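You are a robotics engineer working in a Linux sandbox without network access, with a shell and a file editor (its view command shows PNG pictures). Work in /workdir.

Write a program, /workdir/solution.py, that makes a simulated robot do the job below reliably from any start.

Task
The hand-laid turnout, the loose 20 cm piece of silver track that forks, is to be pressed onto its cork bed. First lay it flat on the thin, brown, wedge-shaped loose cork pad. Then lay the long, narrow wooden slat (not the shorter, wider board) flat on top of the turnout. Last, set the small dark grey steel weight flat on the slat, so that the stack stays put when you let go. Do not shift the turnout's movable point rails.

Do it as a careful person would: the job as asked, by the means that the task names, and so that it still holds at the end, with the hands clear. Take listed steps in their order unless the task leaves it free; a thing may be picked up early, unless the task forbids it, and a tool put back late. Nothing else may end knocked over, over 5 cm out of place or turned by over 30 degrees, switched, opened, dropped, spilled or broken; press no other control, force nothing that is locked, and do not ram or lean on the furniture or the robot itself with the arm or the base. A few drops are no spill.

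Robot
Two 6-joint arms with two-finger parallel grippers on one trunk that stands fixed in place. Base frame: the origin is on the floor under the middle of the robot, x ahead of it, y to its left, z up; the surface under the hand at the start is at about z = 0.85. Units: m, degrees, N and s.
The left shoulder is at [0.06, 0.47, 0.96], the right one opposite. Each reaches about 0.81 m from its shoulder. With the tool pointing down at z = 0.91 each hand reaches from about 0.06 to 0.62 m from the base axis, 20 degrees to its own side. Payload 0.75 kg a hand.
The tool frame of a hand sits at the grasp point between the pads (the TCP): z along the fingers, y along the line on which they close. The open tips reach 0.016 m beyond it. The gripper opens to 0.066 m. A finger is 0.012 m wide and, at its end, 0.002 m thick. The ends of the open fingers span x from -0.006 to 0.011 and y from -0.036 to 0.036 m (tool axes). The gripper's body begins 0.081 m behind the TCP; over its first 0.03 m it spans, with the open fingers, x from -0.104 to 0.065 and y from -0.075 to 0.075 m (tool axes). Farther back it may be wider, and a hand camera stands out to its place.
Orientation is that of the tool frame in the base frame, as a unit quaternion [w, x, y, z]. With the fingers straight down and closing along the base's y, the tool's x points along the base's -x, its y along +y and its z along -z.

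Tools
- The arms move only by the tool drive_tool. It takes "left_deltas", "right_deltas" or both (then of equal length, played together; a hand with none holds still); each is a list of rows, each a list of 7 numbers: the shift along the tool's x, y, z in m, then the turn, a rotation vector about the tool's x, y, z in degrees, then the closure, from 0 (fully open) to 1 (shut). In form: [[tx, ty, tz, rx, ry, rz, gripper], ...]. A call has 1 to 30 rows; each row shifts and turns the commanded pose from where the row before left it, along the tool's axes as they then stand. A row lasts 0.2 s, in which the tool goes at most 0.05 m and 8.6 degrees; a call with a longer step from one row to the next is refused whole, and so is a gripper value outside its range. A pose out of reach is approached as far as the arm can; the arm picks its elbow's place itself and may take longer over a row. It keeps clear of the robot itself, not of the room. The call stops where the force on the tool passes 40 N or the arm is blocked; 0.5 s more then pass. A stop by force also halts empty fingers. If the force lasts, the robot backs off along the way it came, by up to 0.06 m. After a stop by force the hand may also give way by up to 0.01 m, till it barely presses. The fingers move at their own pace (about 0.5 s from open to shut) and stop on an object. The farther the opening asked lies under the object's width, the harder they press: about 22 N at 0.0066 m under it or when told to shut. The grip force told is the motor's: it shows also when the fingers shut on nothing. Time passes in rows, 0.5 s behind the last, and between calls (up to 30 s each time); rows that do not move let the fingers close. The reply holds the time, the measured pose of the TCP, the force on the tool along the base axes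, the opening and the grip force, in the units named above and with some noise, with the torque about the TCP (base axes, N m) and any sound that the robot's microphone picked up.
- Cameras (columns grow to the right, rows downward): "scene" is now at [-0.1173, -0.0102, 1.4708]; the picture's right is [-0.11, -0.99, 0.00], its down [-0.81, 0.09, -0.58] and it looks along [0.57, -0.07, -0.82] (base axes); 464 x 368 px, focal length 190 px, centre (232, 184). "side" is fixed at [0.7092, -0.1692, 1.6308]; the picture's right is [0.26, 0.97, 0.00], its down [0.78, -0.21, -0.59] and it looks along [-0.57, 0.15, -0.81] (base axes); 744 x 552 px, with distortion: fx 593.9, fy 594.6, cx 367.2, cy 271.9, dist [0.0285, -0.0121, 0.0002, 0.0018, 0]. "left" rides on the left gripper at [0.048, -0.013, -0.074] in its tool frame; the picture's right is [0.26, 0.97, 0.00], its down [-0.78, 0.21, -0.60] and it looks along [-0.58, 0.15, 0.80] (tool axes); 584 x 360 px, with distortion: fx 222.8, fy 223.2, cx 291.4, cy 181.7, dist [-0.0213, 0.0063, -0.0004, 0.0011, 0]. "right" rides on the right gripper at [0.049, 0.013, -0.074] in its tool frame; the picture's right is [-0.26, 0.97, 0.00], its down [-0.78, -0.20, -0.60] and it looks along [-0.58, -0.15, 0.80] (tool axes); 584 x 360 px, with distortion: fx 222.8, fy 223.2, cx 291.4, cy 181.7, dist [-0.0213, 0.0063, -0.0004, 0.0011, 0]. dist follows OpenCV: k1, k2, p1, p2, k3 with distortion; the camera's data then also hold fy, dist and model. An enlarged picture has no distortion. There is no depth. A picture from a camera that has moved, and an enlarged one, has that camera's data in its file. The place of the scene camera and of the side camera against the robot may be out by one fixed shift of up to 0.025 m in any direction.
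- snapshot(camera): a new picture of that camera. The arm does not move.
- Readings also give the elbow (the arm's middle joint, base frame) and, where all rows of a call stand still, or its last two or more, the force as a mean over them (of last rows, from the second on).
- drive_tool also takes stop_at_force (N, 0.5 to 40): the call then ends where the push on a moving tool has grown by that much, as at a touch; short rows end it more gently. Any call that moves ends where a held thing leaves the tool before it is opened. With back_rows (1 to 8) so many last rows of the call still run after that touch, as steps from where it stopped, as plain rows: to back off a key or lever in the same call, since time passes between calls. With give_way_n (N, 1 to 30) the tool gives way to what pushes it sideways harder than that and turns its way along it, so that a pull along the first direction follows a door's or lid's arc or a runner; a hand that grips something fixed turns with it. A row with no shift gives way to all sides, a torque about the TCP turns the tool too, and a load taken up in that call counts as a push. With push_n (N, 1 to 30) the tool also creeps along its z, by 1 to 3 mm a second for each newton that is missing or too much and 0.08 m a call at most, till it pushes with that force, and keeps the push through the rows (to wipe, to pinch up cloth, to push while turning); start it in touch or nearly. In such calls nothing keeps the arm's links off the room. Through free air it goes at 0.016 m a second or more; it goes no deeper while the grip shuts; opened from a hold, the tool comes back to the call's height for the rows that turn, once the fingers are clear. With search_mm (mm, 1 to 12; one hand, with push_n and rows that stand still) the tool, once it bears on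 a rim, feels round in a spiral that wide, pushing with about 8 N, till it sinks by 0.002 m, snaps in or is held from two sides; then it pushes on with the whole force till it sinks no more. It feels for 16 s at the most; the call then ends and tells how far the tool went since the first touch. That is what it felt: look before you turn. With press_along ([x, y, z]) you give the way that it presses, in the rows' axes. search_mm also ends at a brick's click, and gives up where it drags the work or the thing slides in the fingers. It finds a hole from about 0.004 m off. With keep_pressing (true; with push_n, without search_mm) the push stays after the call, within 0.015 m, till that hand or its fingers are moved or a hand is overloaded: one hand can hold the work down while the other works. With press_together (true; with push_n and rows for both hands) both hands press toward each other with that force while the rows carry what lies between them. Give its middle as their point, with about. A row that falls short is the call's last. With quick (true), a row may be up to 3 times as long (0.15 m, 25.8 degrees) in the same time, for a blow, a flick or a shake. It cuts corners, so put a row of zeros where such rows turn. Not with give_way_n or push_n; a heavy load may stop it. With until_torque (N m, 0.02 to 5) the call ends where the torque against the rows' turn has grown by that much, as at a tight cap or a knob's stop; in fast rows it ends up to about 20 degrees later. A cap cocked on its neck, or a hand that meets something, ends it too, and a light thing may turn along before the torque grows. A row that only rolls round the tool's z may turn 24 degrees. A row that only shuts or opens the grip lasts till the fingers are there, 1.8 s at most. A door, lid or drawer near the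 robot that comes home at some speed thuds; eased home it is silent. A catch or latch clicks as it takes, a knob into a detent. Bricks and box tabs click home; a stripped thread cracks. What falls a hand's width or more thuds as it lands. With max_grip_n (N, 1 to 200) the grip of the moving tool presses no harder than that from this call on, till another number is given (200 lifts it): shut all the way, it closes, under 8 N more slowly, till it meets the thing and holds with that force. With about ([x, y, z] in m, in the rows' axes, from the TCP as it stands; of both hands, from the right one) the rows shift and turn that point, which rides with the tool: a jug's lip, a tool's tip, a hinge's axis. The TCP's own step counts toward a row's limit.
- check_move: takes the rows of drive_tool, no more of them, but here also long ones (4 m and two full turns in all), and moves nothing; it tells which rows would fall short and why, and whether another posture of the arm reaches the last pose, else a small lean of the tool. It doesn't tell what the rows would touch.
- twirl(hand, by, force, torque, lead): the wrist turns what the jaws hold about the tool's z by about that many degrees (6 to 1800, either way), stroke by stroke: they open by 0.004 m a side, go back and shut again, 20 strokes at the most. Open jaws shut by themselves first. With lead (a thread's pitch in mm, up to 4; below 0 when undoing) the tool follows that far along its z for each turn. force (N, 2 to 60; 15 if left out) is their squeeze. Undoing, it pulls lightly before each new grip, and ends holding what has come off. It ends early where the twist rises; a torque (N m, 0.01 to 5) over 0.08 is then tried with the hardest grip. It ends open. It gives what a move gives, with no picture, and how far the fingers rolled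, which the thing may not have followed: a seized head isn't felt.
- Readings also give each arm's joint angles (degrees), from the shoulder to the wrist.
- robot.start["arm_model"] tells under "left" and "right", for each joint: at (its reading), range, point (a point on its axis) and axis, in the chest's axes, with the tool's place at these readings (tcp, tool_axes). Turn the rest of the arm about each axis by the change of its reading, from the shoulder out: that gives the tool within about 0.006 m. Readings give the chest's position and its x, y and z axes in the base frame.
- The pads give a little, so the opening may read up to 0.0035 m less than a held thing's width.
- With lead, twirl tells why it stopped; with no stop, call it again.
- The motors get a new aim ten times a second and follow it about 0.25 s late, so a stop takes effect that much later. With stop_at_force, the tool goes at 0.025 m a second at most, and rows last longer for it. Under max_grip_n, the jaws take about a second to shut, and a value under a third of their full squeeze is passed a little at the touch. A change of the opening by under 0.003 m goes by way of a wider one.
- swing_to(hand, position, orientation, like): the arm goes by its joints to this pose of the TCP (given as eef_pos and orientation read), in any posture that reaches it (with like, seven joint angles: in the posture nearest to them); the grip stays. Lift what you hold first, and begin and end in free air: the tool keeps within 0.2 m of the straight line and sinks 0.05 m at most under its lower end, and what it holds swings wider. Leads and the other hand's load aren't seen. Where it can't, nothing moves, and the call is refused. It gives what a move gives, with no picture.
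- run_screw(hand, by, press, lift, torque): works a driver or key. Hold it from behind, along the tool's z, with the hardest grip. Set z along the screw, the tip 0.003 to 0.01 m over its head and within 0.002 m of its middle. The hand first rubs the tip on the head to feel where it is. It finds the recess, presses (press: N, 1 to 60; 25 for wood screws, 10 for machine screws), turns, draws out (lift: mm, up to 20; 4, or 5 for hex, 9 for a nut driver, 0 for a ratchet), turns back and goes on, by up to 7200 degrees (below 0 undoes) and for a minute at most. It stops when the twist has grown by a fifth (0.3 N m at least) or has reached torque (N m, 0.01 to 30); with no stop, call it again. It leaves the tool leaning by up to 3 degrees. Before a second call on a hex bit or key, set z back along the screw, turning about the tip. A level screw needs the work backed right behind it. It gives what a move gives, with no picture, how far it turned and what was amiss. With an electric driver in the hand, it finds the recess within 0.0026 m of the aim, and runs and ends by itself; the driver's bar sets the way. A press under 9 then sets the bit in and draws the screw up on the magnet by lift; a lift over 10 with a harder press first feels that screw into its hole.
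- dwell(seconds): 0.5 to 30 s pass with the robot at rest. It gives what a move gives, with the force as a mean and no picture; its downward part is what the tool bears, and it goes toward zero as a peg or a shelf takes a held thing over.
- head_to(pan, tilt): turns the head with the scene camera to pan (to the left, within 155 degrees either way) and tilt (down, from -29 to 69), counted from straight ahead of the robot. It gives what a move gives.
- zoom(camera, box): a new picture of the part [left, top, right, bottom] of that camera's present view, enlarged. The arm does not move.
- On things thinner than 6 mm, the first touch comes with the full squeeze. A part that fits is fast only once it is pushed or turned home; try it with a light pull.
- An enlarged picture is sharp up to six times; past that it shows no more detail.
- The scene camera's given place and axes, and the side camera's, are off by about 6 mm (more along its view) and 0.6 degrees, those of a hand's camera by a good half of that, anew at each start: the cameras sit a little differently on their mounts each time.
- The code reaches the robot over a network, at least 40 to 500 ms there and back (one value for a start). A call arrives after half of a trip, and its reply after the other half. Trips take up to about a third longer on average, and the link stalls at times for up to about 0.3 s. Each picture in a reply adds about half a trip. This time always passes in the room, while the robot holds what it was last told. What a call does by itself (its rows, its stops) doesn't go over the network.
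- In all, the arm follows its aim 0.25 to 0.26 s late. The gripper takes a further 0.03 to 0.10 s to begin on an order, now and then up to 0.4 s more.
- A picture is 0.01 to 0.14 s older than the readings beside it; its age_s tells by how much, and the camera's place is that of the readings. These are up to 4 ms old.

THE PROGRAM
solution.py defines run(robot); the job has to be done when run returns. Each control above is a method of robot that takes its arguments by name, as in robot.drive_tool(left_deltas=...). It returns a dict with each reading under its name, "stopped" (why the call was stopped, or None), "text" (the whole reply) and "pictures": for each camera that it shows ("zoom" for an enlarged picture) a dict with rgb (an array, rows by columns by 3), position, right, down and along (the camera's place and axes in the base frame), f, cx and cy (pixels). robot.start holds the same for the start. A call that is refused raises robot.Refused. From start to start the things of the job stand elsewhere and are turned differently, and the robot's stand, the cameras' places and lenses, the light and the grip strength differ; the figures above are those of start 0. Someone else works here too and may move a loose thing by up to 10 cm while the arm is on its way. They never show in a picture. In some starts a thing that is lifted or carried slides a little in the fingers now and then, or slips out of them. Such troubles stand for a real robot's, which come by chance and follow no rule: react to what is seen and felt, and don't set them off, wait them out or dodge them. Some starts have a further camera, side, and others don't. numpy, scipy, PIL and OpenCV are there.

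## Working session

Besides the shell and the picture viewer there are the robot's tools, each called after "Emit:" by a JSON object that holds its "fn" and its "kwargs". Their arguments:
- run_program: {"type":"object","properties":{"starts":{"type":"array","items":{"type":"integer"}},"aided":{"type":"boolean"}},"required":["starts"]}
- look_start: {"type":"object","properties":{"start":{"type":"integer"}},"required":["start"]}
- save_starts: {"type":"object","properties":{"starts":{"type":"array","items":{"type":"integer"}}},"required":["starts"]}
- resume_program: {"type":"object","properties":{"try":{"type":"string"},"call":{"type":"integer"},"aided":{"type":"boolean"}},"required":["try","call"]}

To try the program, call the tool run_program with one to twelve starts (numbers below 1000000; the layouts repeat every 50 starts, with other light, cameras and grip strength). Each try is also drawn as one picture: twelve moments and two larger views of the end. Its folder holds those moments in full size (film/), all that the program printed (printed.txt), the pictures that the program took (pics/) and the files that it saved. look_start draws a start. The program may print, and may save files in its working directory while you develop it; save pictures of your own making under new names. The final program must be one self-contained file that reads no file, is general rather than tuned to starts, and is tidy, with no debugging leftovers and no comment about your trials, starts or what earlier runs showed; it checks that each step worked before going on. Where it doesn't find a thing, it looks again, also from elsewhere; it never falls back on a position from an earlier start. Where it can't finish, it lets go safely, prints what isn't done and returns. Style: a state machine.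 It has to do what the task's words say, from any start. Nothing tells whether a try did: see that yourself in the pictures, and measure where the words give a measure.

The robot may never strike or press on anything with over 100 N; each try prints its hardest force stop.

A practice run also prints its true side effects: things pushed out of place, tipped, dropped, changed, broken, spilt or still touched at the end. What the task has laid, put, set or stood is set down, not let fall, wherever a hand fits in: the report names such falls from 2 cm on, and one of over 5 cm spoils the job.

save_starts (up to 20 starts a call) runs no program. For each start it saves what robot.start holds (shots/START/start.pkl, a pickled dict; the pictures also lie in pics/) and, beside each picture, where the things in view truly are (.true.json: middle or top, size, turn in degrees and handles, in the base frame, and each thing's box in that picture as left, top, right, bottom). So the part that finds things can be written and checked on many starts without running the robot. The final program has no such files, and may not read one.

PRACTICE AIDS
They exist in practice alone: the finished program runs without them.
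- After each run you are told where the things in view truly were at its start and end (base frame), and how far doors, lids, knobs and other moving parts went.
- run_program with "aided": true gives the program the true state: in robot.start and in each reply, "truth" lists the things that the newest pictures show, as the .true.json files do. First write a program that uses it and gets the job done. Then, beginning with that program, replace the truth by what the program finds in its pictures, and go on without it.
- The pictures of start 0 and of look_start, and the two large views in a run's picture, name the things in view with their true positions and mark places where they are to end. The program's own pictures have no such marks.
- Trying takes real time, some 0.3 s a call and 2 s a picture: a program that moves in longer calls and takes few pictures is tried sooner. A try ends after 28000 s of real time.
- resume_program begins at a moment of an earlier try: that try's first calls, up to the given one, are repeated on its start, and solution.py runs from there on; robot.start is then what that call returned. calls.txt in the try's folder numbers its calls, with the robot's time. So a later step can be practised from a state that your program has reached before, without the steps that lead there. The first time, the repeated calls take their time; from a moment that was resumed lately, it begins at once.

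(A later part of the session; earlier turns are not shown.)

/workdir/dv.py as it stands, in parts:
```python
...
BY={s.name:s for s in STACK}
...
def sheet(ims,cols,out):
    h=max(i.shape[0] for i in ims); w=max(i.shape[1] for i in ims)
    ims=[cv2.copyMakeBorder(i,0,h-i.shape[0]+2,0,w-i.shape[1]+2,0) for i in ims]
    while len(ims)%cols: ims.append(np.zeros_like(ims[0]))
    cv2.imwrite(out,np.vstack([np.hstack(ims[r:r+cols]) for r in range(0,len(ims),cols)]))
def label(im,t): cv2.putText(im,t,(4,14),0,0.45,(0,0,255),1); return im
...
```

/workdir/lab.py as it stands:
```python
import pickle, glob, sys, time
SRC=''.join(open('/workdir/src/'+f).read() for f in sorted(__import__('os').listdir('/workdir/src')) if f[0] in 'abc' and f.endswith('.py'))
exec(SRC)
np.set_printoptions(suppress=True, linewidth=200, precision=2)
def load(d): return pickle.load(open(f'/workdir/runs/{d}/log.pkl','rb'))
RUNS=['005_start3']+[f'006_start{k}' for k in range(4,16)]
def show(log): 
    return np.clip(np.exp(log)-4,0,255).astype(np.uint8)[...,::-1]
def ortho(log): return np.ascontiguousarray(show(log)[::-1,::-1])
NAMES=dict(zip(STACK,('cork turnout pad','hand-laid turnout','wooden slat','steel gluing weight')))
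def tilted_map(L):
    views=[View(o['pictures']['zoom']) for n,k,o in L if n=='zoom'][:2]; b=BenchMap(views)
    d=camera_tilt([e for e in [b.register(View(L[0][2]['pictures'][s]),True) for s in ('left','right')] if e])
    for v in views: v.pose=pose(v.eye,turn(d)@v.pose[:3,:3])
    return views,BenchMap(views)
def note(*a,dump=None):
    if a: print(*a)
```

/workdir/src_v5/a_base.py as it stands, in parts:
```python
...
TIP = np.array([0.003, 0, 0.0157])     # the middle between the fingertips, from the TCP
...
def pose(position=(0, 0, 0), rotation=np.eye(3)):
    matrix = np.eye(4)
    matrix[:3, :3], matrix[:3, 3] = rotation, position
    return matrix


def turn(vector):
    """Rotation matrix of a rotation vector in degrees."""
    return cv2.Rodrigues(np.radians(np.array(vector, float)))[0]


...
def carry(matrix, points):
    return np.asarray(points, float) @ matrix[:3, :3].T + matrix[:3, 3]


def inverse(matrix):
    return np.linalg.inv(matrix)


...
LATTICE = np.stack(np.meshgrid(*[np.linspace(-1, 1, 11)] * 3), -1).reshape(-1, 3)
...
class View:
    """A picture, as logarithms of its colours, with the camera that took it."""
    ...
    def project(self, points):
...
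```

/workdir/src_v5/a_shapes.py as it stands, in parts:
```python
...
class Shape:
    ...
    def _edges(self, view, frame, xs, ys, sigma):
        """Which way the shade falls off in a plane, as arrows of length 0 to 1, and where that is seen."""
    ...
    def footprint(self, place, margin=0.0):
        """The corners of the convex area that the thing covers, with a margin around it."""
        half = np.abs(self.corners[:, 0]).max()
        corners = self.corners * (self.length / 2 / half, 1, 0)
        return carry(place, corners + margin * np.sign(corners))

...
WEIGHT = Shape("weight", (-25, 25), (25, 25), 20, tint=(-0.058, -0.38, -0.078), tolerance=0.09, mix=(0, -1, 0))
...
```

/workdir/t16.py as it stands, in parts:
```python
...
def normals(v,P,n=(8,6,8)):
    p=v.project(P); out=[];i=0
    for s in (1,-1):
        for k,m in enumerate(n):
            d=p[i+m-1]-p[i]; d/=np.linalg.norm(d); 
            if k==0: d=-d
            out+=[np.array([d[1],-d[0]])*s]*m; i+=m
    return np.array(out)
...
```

```bash
cd /workdir; cat > t51.py <<'E'
from dv import *
C=pickle.load(open('loads.pkl','rb'))
def mk(c):
    v=View.__new__(View); v.__dict__.update(c['view']); v.log=v.log.astype(np.float32); return v
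if __name__=='__main__':
    W=[c for c in C if c['shape']==sys.argv[1]]
    sel=W[int(sys.argv[2])::int(sys.argv[3])][:30]
    ims=[]
    for c in sel:
        v=mk(c); s=BY[c['shape']]; im=show(v.log*1.0+0.25).copy()
        for p in v.project(carry(c['guess']@s.face,np.stack([s.rim.real,s.rim.imag,0*s.rim.real],-1))): cv2.circle(im,(int(p[0]),int(p[1])),0,(0,255,0),-1)
        im=cv2.resize(im[50:270,190:400],None,fx=1.4,fy=1.4)
        ims.append(label(im,c['run']+':%d'%c['call']))
    sheet(ims,6,'v/a.png')
E
python3 t51.py weight 0 6
```

```text
(no output)
```

View /workdir/v/a.png

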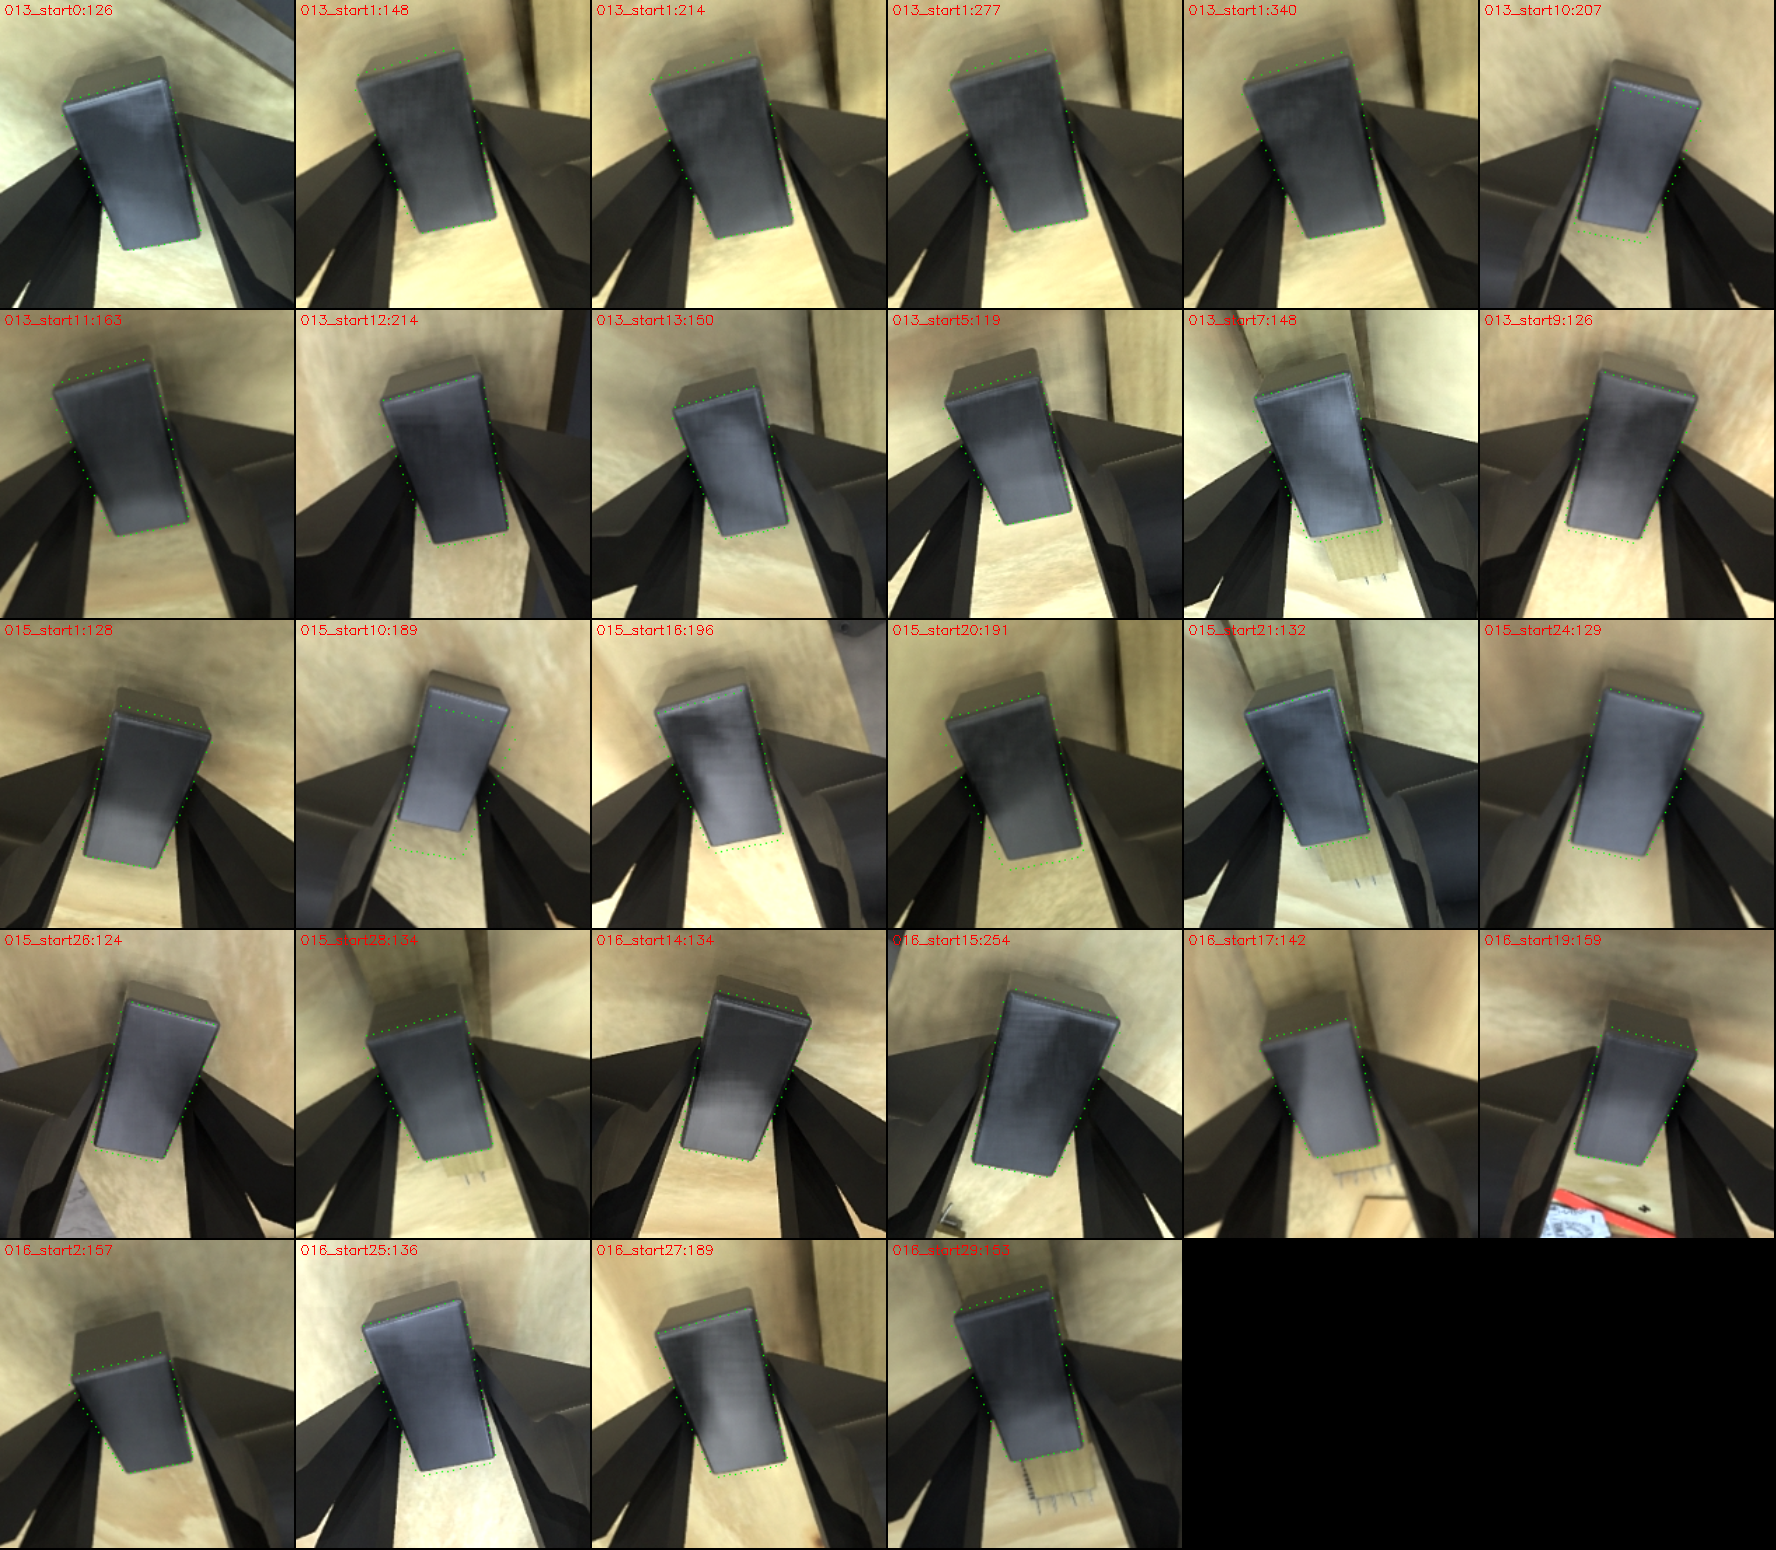

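```bash
cd /workdir; cat > t52.py <<'E'
from t51 import *
import os
def fit_held(self, view, place, P):
    cell=0.0005
    face=place@self.face
    xs,ys=[np.arange(-half,half,cell) for half in np.abs(self.corners).max(0)[:2]+(0.03,0.012)]
    eye=carry(inverse(face),view.eye)
    rim=np.stack([self.rim.real,self.rim.imag,0*self.rim.real],-1); normals=self.normals
    wts=np.where(np.abs(normals.real)>0.5,P.get('endw',2),1.0)
    if self is WEIGHT:
        front=((eye@(1,1j,0)-self.rim)*np.conj(normals)).real>0.005
        rim=np.vstack([rim,rim[front]-(0,0,self.height)]); normals=np.append(normals,normals[front]); wts=np.append(wts,wts[front])
    grip=P['grip']
    best=np.zeros(3); side=0
    for span,sigma in P.get('stages',((0.015,0.002),(0.004,0.0012),(0.001,0.0008))):
        field=self._edges(view,face,xs,ys,sigma)
        def support(tries,side):
            w=((rim[:,0]+1j*rim[:,2])-grip)*np.exp(1j*tries[:,2:]/(self.length/2))+grip+tries[:,:1]+1j*tries[:,1:2]
            spots=eye@(1,1j,0)+(w.real+1j*(rim[:,1]+side)-eye@(1,1j,0))*eye[2]/(eye[2]-w.imag)
            spots=(spots-xs[0]-1j*ys[0])/cell
            f=cv2.remap(field,np.float32(spots.imag),np.float32(spots.real),cv2.INTER_LINEAR)
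            s=((f[...,0]+1j*f[...,1])*np.conj(normals)).real
            if P.get('clip',1): s=np.maximum(s,0)
            return s@wts/wts.sum()-P.get('prior',0.02)*np.square(tries/0.015).sum(1), f[...,2]@wts/wts.sum()
        res=[]
        for sd in side+span/15*np.array([-1,0,1]) if span>0.01 else side+np.array([-1,0,1])*min(span/8,0.0004):
            tries=best+span*LATTICE; sc,sh=support(tries,sd); i=sc.argmax(); res.append((sc[i],tuple(tries[i]),sd,sh[i]))
        sc,best,side,sh=max(res); best=np.array(best)
    g=pose((grip.real,0,grip.imag))
    out=face@pose((best[0],side,best[1]))@g@pose(rotation=turn((0,-np.degrees(best[2]/(self.length/2)),0)))@inverse(g)@inverse(self.face)
    return out,sc/max(sh,0.1),sh
def one(a):
    c,P=a; s=BY[c['shape']]; v=mk(c)
    if s is WEIGHT or P.get('nomask'): v.clear=np.ones_like(v.clear)
    if s is WEIGHT: s.mix=P.get('mix',(-2,-1,0))
    g=carry(inverse(c['guess']@s.face),carry(c['hand'],TIP)); P=dict(P,grip=g[0]+1j*g[2] if s is not WEIGHT else -0.01j)
    pl,sc,sh=fit_held(s,v,c['guess'],P)
    def errs(pl):
        cen=carry(pl,(0,0,s.height/2)); e=(cen-c['centre'])@c['guess'][:3,:3]; foot=carry(pl,s.footprint(np.eye(4)))[:,2].min()
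        return 1e3*e[0],1e3*(cen[2]-c['centre'][2]),1e3*(foot-c['ft'][0])
    return (*errs(c['guess']),*errs(pl),sc,sh)
if __name__=='__main__':
    from multiprocessing import Pool
    cv2.setNumThreads(1)
    W=[c for c in C if c['shape']==sys.argv[1]]
    with Pool(os.cpu_count()) as pool:
      for ps in sys.argv[2:]:
        P=eval(ps); R=np.array(pool.map(one,[(c,P) for c in W]))
        print(ps,len(R)); pc=[0,2,16,50,84,98,100]
        for k,n in enumerate(('x','z','foot')): print('  ',n,np.percentile(R[:,k],pc).round(1),np.percentile(R[:,3+k],pc).round(1))
        print('   score',np.percentile(R[:,6],pc).round(2))
        if P.get('v'):
            for c,r in zip(W,R):
                if abs(r[4])>2 or abs(r[3])>4: print('    ',c['run'],c['call'],r.round(2))
E
nproc; time python3 t52.py weight "dict(v=1)" "dict(mix=(-1,-1,0))" "dict(mix=(-4,-1,0))" "dict(clip=0)"
```

```text
2
dict(v=1) 168
   x [-15.4  -1.5  -0.6   0.1   0.9   1.6   1.9] [-12.7  -7.2  -4.9   0.8   5.9   8.2  13.3]
   z [-1.4 -0.7 -0.2  0.2  1.   9.5 13.9] [-15.6 -12.5  -9.8  -3.2  -0.9   0.7   5.1]
   foot [-0.9 -0.5 -0.2  0.3  1.1  9.7 13.8] [-23.  -21.2 -15.5  -5.3  -1.7  -0.3   0.2]
   score [0.41 0.58 0.68 0.73 0.76 0.78 0.79]
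     013_start0 128 [  0.73  -0.22  -0.26  13.33 -15.64 -22.99   0.73   1.  ]
     013_start1 118 [-0.55  0.26  1.02  1.25 -2.55 -1.95  0.75  1.  ]
     013_start1 146 [  0.11  -0.28  -0.52   5.91  -8.73 -14.24   0.76   1.  ]
     013_start1 148 [ -0.37   0.13   0.07   6.43  -9.48 -15.29   0.75   1.  ]
     013_start1 151 [ -0.14  -0.45   0.49   5.66  -8.85 -13.53   0.76   1.  ]
     013_start1 181 [  0.2   -0.15  -0.28   5.8   -8.76 -14.29   0.77   1.  ]
     013_start1 183 [  0.24  -0.03  -0.12   7.04  -9.82 -15.02   0.76   1.  ]
     013_start1 186 [  0.05   0.11   0.02   5.65  -8.48 -14.04   0.77   1.  ]
     013_start1 212 [ -0.63  -0.25  -0.41   5.77  -9.26 -15.17   0.76   1.  ]
     013_start1 214 [ -0.31  -0.47  -0.57   7.09 -11.06 -17.33   0.73   1.  ]
     013_start1 217 [ -0.22  -0.12   0.53   6.18  -9.48 -14.82   0.76   1.  ]
     013_start1 245 [ -0.08   0.1   -0.05   6.52  -9.7  -15.99   0.75   1.  ]
     013_start1 247 [ -0.02   0.2    0.17   7.78 -11.19 -17.39   0.74   1.  ]
     013_start1 250 [  0.35   0.02   0.9    6.95  -9.79 -14.98   0.76   1.  ]
     013_start1 275 [  0.07  -0.27   0.59   6.27  -9.04 -13.3    0.74   1.  ]
     013_start1 277 [ -0.14   0.42   0.31   7.06 -10.   -15.46   0.75   1.  ]
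     013_start1 280 [ -0.03   2.74   3.52   6.97 -10.49 -15.11   0.72   1.  ]
     013_start1 307 [ -0.5    0.56   0.5    5.1   -8.04 -13.21   0.77   1.  ]
     013_start1 309 [ -0.34   0.45   0.37   6.06  -9.13 -14.68   0.76   1.  ]
     013_start1 312 [ -0.2    0.06   0.94   5.4   -8.55 -12.72   0.77   1.  ]
     013_start1 338 [  0.22   0.37   0.33   6.62  -9.02 -15.07   0.76   1.  ]
     013_start1 340 [ -0.82   0.1    0.02   6.58 -10.48 -16.73   0.74   1.  ]
     013_start1 343 [ -0.46  -0.05  -0.12   5.94  -9.45 -15.49   0.76   1.  ]
     013_start1 372 [  0.24   0.96   0.57   6.44  -8.52 -14.11   0.76   1.  ]
     013_start1 374 [  0.18  -0.04   0.92   7.18 -10.23 -14.93   0.75   1.  ]
     013_start1 377 [ -0.32   0.84   0.76   5.88  -8.56 -14.44   0.76   1.  ]
     013_start11 133 [ 0.43 -0.09  0.67 -0.57 -2.1  -1.54  0.72  1.  ]
     013_start11 136 [ -0.17   0.27   0.02  -7.57 -10.75 -17.98   0.71   1.  ]
     013_start11 163 [  0.43  -0.09   0.66  -5.37  -9.3  -13.85   0.76   1.  ]
     013_start11 165 [ -0.2   -0.09  -0.3   -6.    -9.11 -14.22   0.73   1.  ]
     013_start11 168 [ -0.11   0.31   0.25  -5.91  -8.68 -13.86   0.72   1.  ]
     013_start12 166 [ -0.09   0.75   0.25  -6.89 -10.15 -16.05   0.71   1.  ]
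     013_start12 169 [  0.28   0.01   0.79  -5.72  -9.84 -14.68   0.72   1.  ]
     013_start12 216 [  1.49   0.41   0.29   8.49 -10.22 -13.07   0.65   1.  ]
     013_start13 126 [  0.12  -0.09   0.77  -6.88 -11.92 -17.54   0.71   1.  ]
     013_start13 150 [ 1.29  0.02 -0.22  2.09 -2.78 -3.24  0.76  1.  ]
     013_start13 153 [ 1.43  0.26  0.22  0.63 -2.74 -8.55  0.64  1.  ]
     013_start3 85 [-0.07  0.31  0.08 -7.07  5.14 -4.33  0.41  1.  ]
     013_start3 87 [  0.82  -0.33  -0.4    3.42  -8.73 -18.98   0.63   1.  ]
     013_start3 90 [  0.96  -0.11  -0.25   3.56  -8.52 -18.81   0.67   1.  ]
     013_start5 117 [-0.54 -0.11 -0.32  1.66 -2.73 -3.56  0.74  1.  ]
     013_start5 119 [ 0.57 -0.13  0.65  2.97 -2.95 -2.66  0.78  1.  ]
     013_start5 122 [ 0.34 -0.21  0.76  2.54 -2.6  -2.23  0.75  1.  ]
     013_start7 114 [  0.56  -0.27   0.14   4.76  -4.22 -13.82   0.56   1.  ]
     013_start7 117 [  0.69   0.12  -0.08  -0.11  -6.68 -17.42   0.62   1.  ]
     013_start7 145 [  0.62   0.82   1.7    6.22 -10.21 -15.29   0.7    1.  ]
     013_start7 148 [  0.89   0.91   1.7    6.49 -10.14 -15.16   0.7    1.  ]
     013_start8 134 [-1.16  0.15  0.79  0.84 -2.66 -2.26  0.77  1.  ]
     013_start8 137 [-0.79  0.31  0.05  0.81 -2.1  -2.17  0.74  1.  ]
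     013_start8 166 [  0.14  -0.01  -0.47  -4.86  -9.48 -15.44   0.72   1.  ]
     013_start8 168 [ -1.08   0.45   0.27  -6.68  -9.18 -15.3    0.72   1.  ]
     013_start8 171 [ -0.5    0.45   0.31  -5.5   -8.37 -13.96   0.71   1.  ]
     013_start9 126 [ -0.86  -0.25  -0.59  -5.86  -9.7  -15.61   0.72   1.  ]
     013_start9 162 [ 0.32  3.06  3.95 -0.88 -3.93 -9.24  0.62  1.  ]
     015_start1 153 [  1.03   0.47   0.14   6.83  -8.96 -14.84   0.75   1.  ]
     015_start1 175 [ -0.25  -0.71   0.19 -12.25 -12.9  -21.24   0.64   1.  ]
     015_start1 177 [ 0.24 -1.4   0.33 -1.36 -2.61 -2.29  0.75  1.  ]
     015_start1 180 [ -0.09  -0.77   0.07 -12.69 -14.   -22.88   0.64   1.  ]
     015_start10 225 [  0.6    0.43   0.39  -5.6   -2.57 -12.88   0.59   1.  ]
     015_start10 227 [  0.39   3.78   4.47   5.39 -10.45 -20.37   0.68   1.  ]
     015_start10 230 [  0.37   3.66   4.57  -7.23  -1.52 -10.36   0.57   1.  ]
     015_start16 162 [ -0.5    0.98   0.71  -5.3   -8.87 -14.61   0.72   1.  ]
     015_start16 198 [ 1.91  1.83  1.67  1.71 -2.18 -2.88  0.75  1.  ]
     015_start20 164 [ 0.15  0.54  0.39 -0.05 -2.46 -3.4   0.73  1.  ]
     015_start20 189 [ -0.43   0.07   0.68   8.37 -12.47 -18.35   0.71   1.  ]
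     015_start21 93 [ -0.21   0.09  -0.34  -6.21  -9.6  -15.71   0.72   1.  ]
     015_start21 96 [  0.16  -0.11  -0.29  -5.24  -6.54 -12.24   0.69   1.  ]
     015_start21 132 [ 1.17 -0.39  0.54  0.97 -2.39 -2.41  0.76  1.  ]
     015_start23 151 [  0.28  -0.2    0.34   5.88 -10.1  -14.74   0.71   1.  ]
     015_start23 153 [  0.6    0.37   0.22   6.4   -9.66 -15.58   0.69   1.  ]
     015_start23 156 [  0.33  -0.18  -0.21   6.13 -10.18 -16.2    0.71   1.  ]
     015_start24 132 [-14.77  13.87  13.78   0.43  -2.15  -3.04   0.74   1.  ]
     015_start24 165 [ 0.25  0.4   0.09 -2.75 -2.56 -9.36  0.63  1.  ]
     015_start24 167 [  0.67   0.71   0.61   1.27  -5.29 -12.9    0.69   1.  ]
     015_start24 170 [  0.73   0.1    0.09   1.13  -5.9  -13.76   0.68   1.  ]
     015_start26 152 [ 1.59  0.29  0.05  2.99 -3.72 -4.56  0.78  1.  ]
     015_start26 155 [  1.55  -0.26  -0.42   8.75 -11.48 -18.33   0.73   1.  ]
     015_start28 129 [  0.34  -0.48   0.28   1.54  -6.29 -13.81   0.67   1.  ]
     015_start28 131 [-1.1   0.18 -0.01  1.9  -3.23 -3.55  0.78  1.  ]
     015_start28 134 [-0.62 -0.04 -0.14  2.18 -3.45 -4.06  0.75  1.  ]
     016_start14 134 [ 0.1   0.44  0.35 -1.9  -3.55 -5.03  0.75  1.  ]
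     016_start14 137 [  0.48   0.58   0.5   -6.92 -10.84 -17.15   0.73   1.  ]
     016_start14 171 [ 1.43  0.35  1.14  1.03 -3.25 -2.95  0.75  1.  ]
     016_start15 251 [ -0.55   0.64   0.19  -6.35  -8.22 -14.13   0.73   1.  ]
     016_start15 254 [ -0.05   0.26   0.2   -6.05  -9.13 -15.19   0.72   1.  ]
     016_start15 281 [ 0.05  0.06 -0.25  0.25 -2.14 -2.82  0.77  1.  ]
     016_start15 283 [ 0.15 -0.38  0.59  0.55 -2.58 -1.96  0.76  1.  ]
     016_start17 137 [-0.45  0.58  0.48  2.75 -3.22 -3.85  0.76  1.  ]
     016_start17 139 [-0.6   0.71  0.57  2.8  -3.29 -4.16  0.75  1.  ]
     016_start17 142 [-0.48 -0.05 -0.08  1.12 -2.24 -2.68  0.73  1.  ]
     016_start18 120 [-0.13  0.24 -0.2  -2.73 -3.8  -4.43  0.76  1.  ]
     016_start18 123 [  1.26   0.33   0.24  -6.34 -10.89 -17.39   0.71   1.  ]
     016_start18 149 [ 0.26  0.47  0.26  1.06 -2.94 -3.4   0.79  1.  ]
     016_start18 151 [ 1.31  3.38  3.2   2.11 -3.22 -3.28  0.75  1.  ]
     016_start19 159 [-1.21 -0.02  0.4   2.39 -3.67 -3.    0.75  1.  ]
     016_start19 162 [-0.43  0.12  0.04 -6.43  0.74 -5.73  0.6   1.  ]
     016_start19 189 [  0.44  -0.26   0.5   -5.16 -11.3  -16.74   0.7    1.  ]
     016_start19 191 [-1.45 -0.05 -0.18 -1.25 -2.85 -3.5   0.78  1.  ]
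     016_start2 157 [ -0.79  -0.45  -0.06   0.21  -6.47 -13.02   0.63   1.  ]
     016_start2 159 [ -1.19   2.48   3.1    7.41 -12.44 -23.01   0.69   1.  ]
     016_start2 162 [-1.51  2.2   3.18 -3.11 -4.4  -9.94  0.61  1.  ]
     016_start22 97 [ 0.2   0.19 -0.19 -2.2  -2.63 -2.81  0.75  1.  ]
     016_start22 99 [  0.94   0.15  -0.03  -1.26  -6.67 -15.22   0.55   1.  ]
     016_start25 136 [ 0.2   0.47 -0.1   0.6  -2.95 -3.58  0.75  1.  ]
     016_start25 138 [ 0.23  2.21  2.09  1.63 -4.78 -5.9   0.77  1.  ]
     016_start25 141 [  0.4    2.6    2.47   7.   -11.78 -18.07   0.69   1.  ]
     016_start27 161 [ 0.54  0.34 -0.09 -0.46 -2.28 -2.86  0.77  1.  ]
     016_start27 164 [ -0.16  -0.45   0.33  -5.16  -9.29 -13.8    0.75   1.  ]
     016_start27 187 [ 0.58  0.18  0.03  0.58 -2.22 -2.72  0.78  1.  ]
     016_start27 189 [ 0.77  0.1   0.    0.97 -2.5  -3.    0.77  1.  ]
     016_start29 114 [ 0.57  0.68  0.26 -1.63 -2.36 -2.39  0.79  1.  ]
     016_start29 117 [ 1.12  0.69  0.63 -0.88 -2.1  -2.96  0.77  1.  ]
     016_start29 148 [  0.32  -0.19   0.61  -5.28  -9.01 -13.46   0.77   1.  ]
     016_start29 150 [-0.35 -0.35 -0.52 -0.75 -3.35 -8.16  0.69  1.  ]
     016_start29 153 [ -0.01   0.2    0.19  -5.61  -8.59 -14.09   0.77   1.  ]
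     016_start6 162 [-1.18  0.33  0.11  3.02 -3.51 -4.5   0.72  1.  ]
     016_start6 185 [ -0.57   0.61   0.24   4.63  -9.86 -21.19   0.71   1.  ]
     016_start6 209 [ 0.74 -0.54  0.23  1.14 -3.15 -3.06  0.78  1.  ]
dict(mix=(-1,-1,0)) 168
   x [-15.4  -1.5  -0.6   0.1   0.9   1.6   1.9] [-12.3  -9.4  -6.2   2.6   7.3  10.8  11.3]
   z [-1.4 -0.7 -0.2  0.2  1.   9.5 13.9] [-14.8 -14.2 -11.9  -9.9  -2.9  -1.    0.2]
   foot [-0.9 -0.5 -0.2  0.3  1.1  9.7 13.8] [-23.4 -22.2 -18.6 -15.6  -3.   -1.2  -0.6]
   score [0.46 0.66 0.72 0.75 0.79 0.8  0.82]
dict(mix=(-4,-1,0)) 168
   x [-15.4  -1.5  -0.6   0.1   0.9   1.6   1.9] [-7.4 -6.2 -2.4  0.6  6.1  9.1  9.9]
   z [-1.4 -0.7 -0.2  0.2  1.   9.5 13.9] [-13.5 -12.6  -7.4  -2.1  -0.1   3.6   4.9]
   foot [-0.9 -0.5 -0.2  0.3  1.1  9.7 13.8] [-23.  -19.8 -11.3  -6.5  -1.9   0.3   3.7]
   score [0.45 0.58 0.64 0.69 0.72 0.77 0.79]
dict(clip=0) 168
   x [-15.4  -1.5  -0.6   0.1   0.9   1.6   1.9] [-12.1  -6.7  -1.9   0.8   5.9   8.4  13.7]
   z [-1.4 -0.7 -0.2  0.2  1.   9.5 13.9] [-16.3 -12.6  -9.6  -2.6  -1.    0.7   3. ]
   foot [-0.9 -0.5 -0.2  0.3  1.1  9.7 13.8] [-23.4 -21.7 -16.   -4.   -1.6  -0.2   0.4]
   score [0.41 0.54 0.65 0.72 0.74 0.78 0.79]
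real	0m44.851s
user	1m13.554s
sys	0m7.329s
```

```bash
cd /workdir; cat > t53.py <<'E'
from t51 import *
import os
def sag(self, view, place, P):
    cell=0.0005
    face=place@self.face
    xs,ys=[np.arange(-half,half,cell) for half in np.abs(self.corners).max(0)[:2]+(0.025,0.008)]
    eye=carry(inverse(face),view.eye); e=eye@(1,1j,0)
    normals=self.normals; rim=self.rim-normals.real*P.get('inx',0.0005)-1j*normals.imag*P.get('iny',0.0005)
    far=(normals.real*np.sign(eye[0]))<-0.5; near=(normals.real*np.sign(eye[0]))>0.5
    wts=np.where(far,1,np.where(near,P.get('near',0),P.get('side',0)))
    field=self._edges(view,face,xs,ys,P.get('sigma',0.0012))
    dz,dx=[g.reshape(-1,1) for g in np.meshgrid(np.arange(-0.003,0.016,0.00025),P.get('dx',[0]))]
    spots=(e+(rim+dx-e)*eye[2]/(eye[2]+dz)-xs[0]-1j*ys[0])/cell
    f=cv2.remap(field,np.float32(spots.imag),np.float32(spots.real),cv2.INTER_LINEAR)
    s=((f[...,0]+1j*f[...,1])*np.conj(normals)).real@wts/wts.sum()
    i=(s-P.get('prior',0.02)*((dz/0.015)**2+(dx/0.005)**2)[:,0]).argmax()
    return place@pose((dx[i,0],0,-dz[i,0])),s[i]
def one(a):
    c,P=a; s=BY[c['shape']]; v=mk(c)
    v.clear=np.ones_like(v.clear); s.mix=P.get('mix',(0,-1,0))
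    pl,sc=sag(s,v,c['guess'],P)
    def errs(pl):
        cen=carry(pl,(0,0,s.height/2)); e=(cen-c['centre'])@c['guess'][:3,:3]; foot=carry(pl,s.footprint(np.eye(4)))[:,2].min()
        return 1e3*e[0],1e3*(cen[2]-c['centre'][2]),1e3*(foot-c['ft'][0])
    return (*errs(c['guess']),*errs(pl),sc)
if __name__=='__main__':
    from multiprocessing import Pool
    cv2.setNumThreads(1)
    W=[c for c in C if c['shape']==sys.argv[1]]
    with Pool(os.cpu_count()) as pool:
      for ps in sys.argv[2:]:
        P=eval(ps); R=np.array(pool.map(one,[(c,P) for c in W]))
        print(ps); pc=[0,2,16,50,84,98,100]
        print('  z',np.percentile(R[:,4],pc).round(1),'foot',np.percentile(R[:,5],pc).round(1),'score',np.percentile(R[:,6],pc).round(2))
        if P.get('v'):
            for c,r in zip(W,R):
                if abs(r[4])>2 or abs(r[1])>2: print('    ',c['run'],c['call'],r.round(1))
E
time python3 t53.py weight "dict(v=1)" "dict(mix=(-2,-1,0))" "dict(near=1)" "dict(near=1,side=.3)" "dict(near=1,dx=np.arange(-.016,.016,.0005))" "dict(near=1,inx=0.001,dx=np.arange(-.016,.016,.0005))" "dict(near=1,inx=0.001,side=.3,dx=np.arange(-.016,.016,.0005))"
```

```text
dict(v=1)
  z [-3.  -2.5 -1.5 -0.6  0.2  0.8  2.9] foot [-3.2 -2.3 -1.5 -0.5  0.3  1.4  2.8] score [0.04 0.59 0.89 0.91 0.92 0.93 0.94]
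     013_start1 280 [-0.   2.7  3.5 -0.  -0.5  0.3  0.9]
     013_start10 207 [ 0.5  2.7  3.6  0.5 -2.  -1.1  0.9]
     013_start10 237 [-0.7  4.5  5.2 -0.7 -0.   0.7  0.9]
     013_start10 240 [-0.9  4.2  5.  -0.9  0.2  1.   0.9]
     013_start9 129 [-15.4  13.6  13.5 -15.4  -2.1  -2.2   0.1]
     013_start9 159 [ 0.5  3.4  4.2  0.5 -1.3 -0.6  0.9]
     013_start9 162 [ 0.3  3.1  4.   0.3 -1.7 -0.8  0.9]
     015_start10 186 [-1.6 12.5 12.3 -1.6 -1.8 -1.9  0.9]
     015_start10 189 [-0.7 12.1 12.  -0.7 -2.1 -2.2  0.9]
     015_start10 227 [ 0.4  3.8  4.5  0.4 -1.2 -0.5  0.9]
     015_start10 230 [ 0.4  3.7  4.6  0.4 -1.1 -0.2  0.9]
     015_start16 201 [ 1.9  1.1  1.   1.9 -2.2 -2.2  0.9]
     015_start20 191 [-0.5  3.8  3.7 -0.5 -0.2 -0.3  0.9]
     015_start20 194 [-1.   3.4  4.4 -1.  -0.6  0.4  0.9]
     015_start24 132 [-14.8  13.9  13.8 -14.8   2.9   2.8   0. ]
     015_start4 163 [-1.  -0.3 -0.4 -1.  -2.3 -2.4  0.9]
     016_start14 169 [ 1.3  0.5  0.3  1.3 -3.  -3.2  0.9]
     016_start14 171 [ 1.4  0.4  1.1  1.4 -2.9 -2.1  0.9]
     016_start14 174 [ 1.4  0.3  0.3  1.4 -2.7 -2.7  0.9]
     016_start18 151 [ 1.3  3.4  3.2  1.3 -1.4 -1.6  0.9]
     016_start18 154 [ 1.9  2.8  3.7  1.9 -1.7 -0.8  0.9]
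     016_start19 189 [ 0.4 -0.3  0.5  0.4 -2.5 -1.7  0.9]
     016_start19 191 [-1.4 -0.1 -0.2 -1.4 -2.6 -2.7  0.9]
     016_start2 159 [-1.2  2.5  3.1 -1.2 -0.8 -0.1  0.9]
     016_start2 162 [-1.5  2.2  3.2 -1.5 -0.8  0.2  0.9]
     016_start25 138 [ 0.2  2.2  2.1  0.2 -2.  -2.2  0.9]
     016_start25 141 [ 0.4  2.6  2.5  0.4 -1.7 -1.8  0.9]
     016_start6 209 [ 0.7 -0.5  0.2  0.7 -2.  -1.3  0.9]
dict(mix=(-2,-1,0))
  z [-3.7 -2.6 -1.4 -0.5  0.3  1.   9.9] foot [-3.9 -2.5 -1.5 -0.3  0.5  1.8  9.8] score [0.09 0.34 0.93 0.94 0.96 0.96 0.97]
dict(near=1)
  z [-3.3 -2.9 -1.7 -0.5  0.3  0.9  9.6] foot [-3.5 -2.8 -1.8 -0.4  0.6  1.5  9.5] score [-0.    0.59  0.84  0.89  0.91  0.92  0.93]
dict(near=1,side=.3)
  z [-3.3 -2.8 -1.7 -0.5  0.2  0.8  1.2] foot [-3.5 -2.6 -1.8 -0.5  0.5  1.2  1.7] score [0.16 0.62 0.82 0.87 0.9  0.92 0.92]
dict(near=1,dx=np.arange(-.016,.016,.0005))
  z [-3.3 -2.3 -1.3 -0.5  0.1  1.5  2.7] foot [-2.5 -1.8 -1.2 -0.5  0.1  2.1  3.3] score [0.57 0.86 0.9  0.91 0.92 0.93 0.94]
dict(near=1,inx=0.001,dx=np.arange(-.016,.016,.0005))
  z [-2.1 -1.   0.   0.7  1.5  2.3  2.7] foot [-1.2 -0.9  0.1  0.8  1.5  2.6  3.3] score [0.57 0.76 0.89 0.9  0.91 0.91 0.92]
dict(near=1,inx=0.001,side=.3,dx=np.arange(-.016,.016,.0005))
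  z [-2.1 -0.9 -0.1  0.4  1.1  2.1  2.7] foot [-1.2 -0.8 -0.   0.5  1.1  2.4  3.3] score [0.61 0.77 0.84 0.87 0.89 0.9  0.91]
real	0m19.959s
user	0m25.010s
sys	0m9.822s
```

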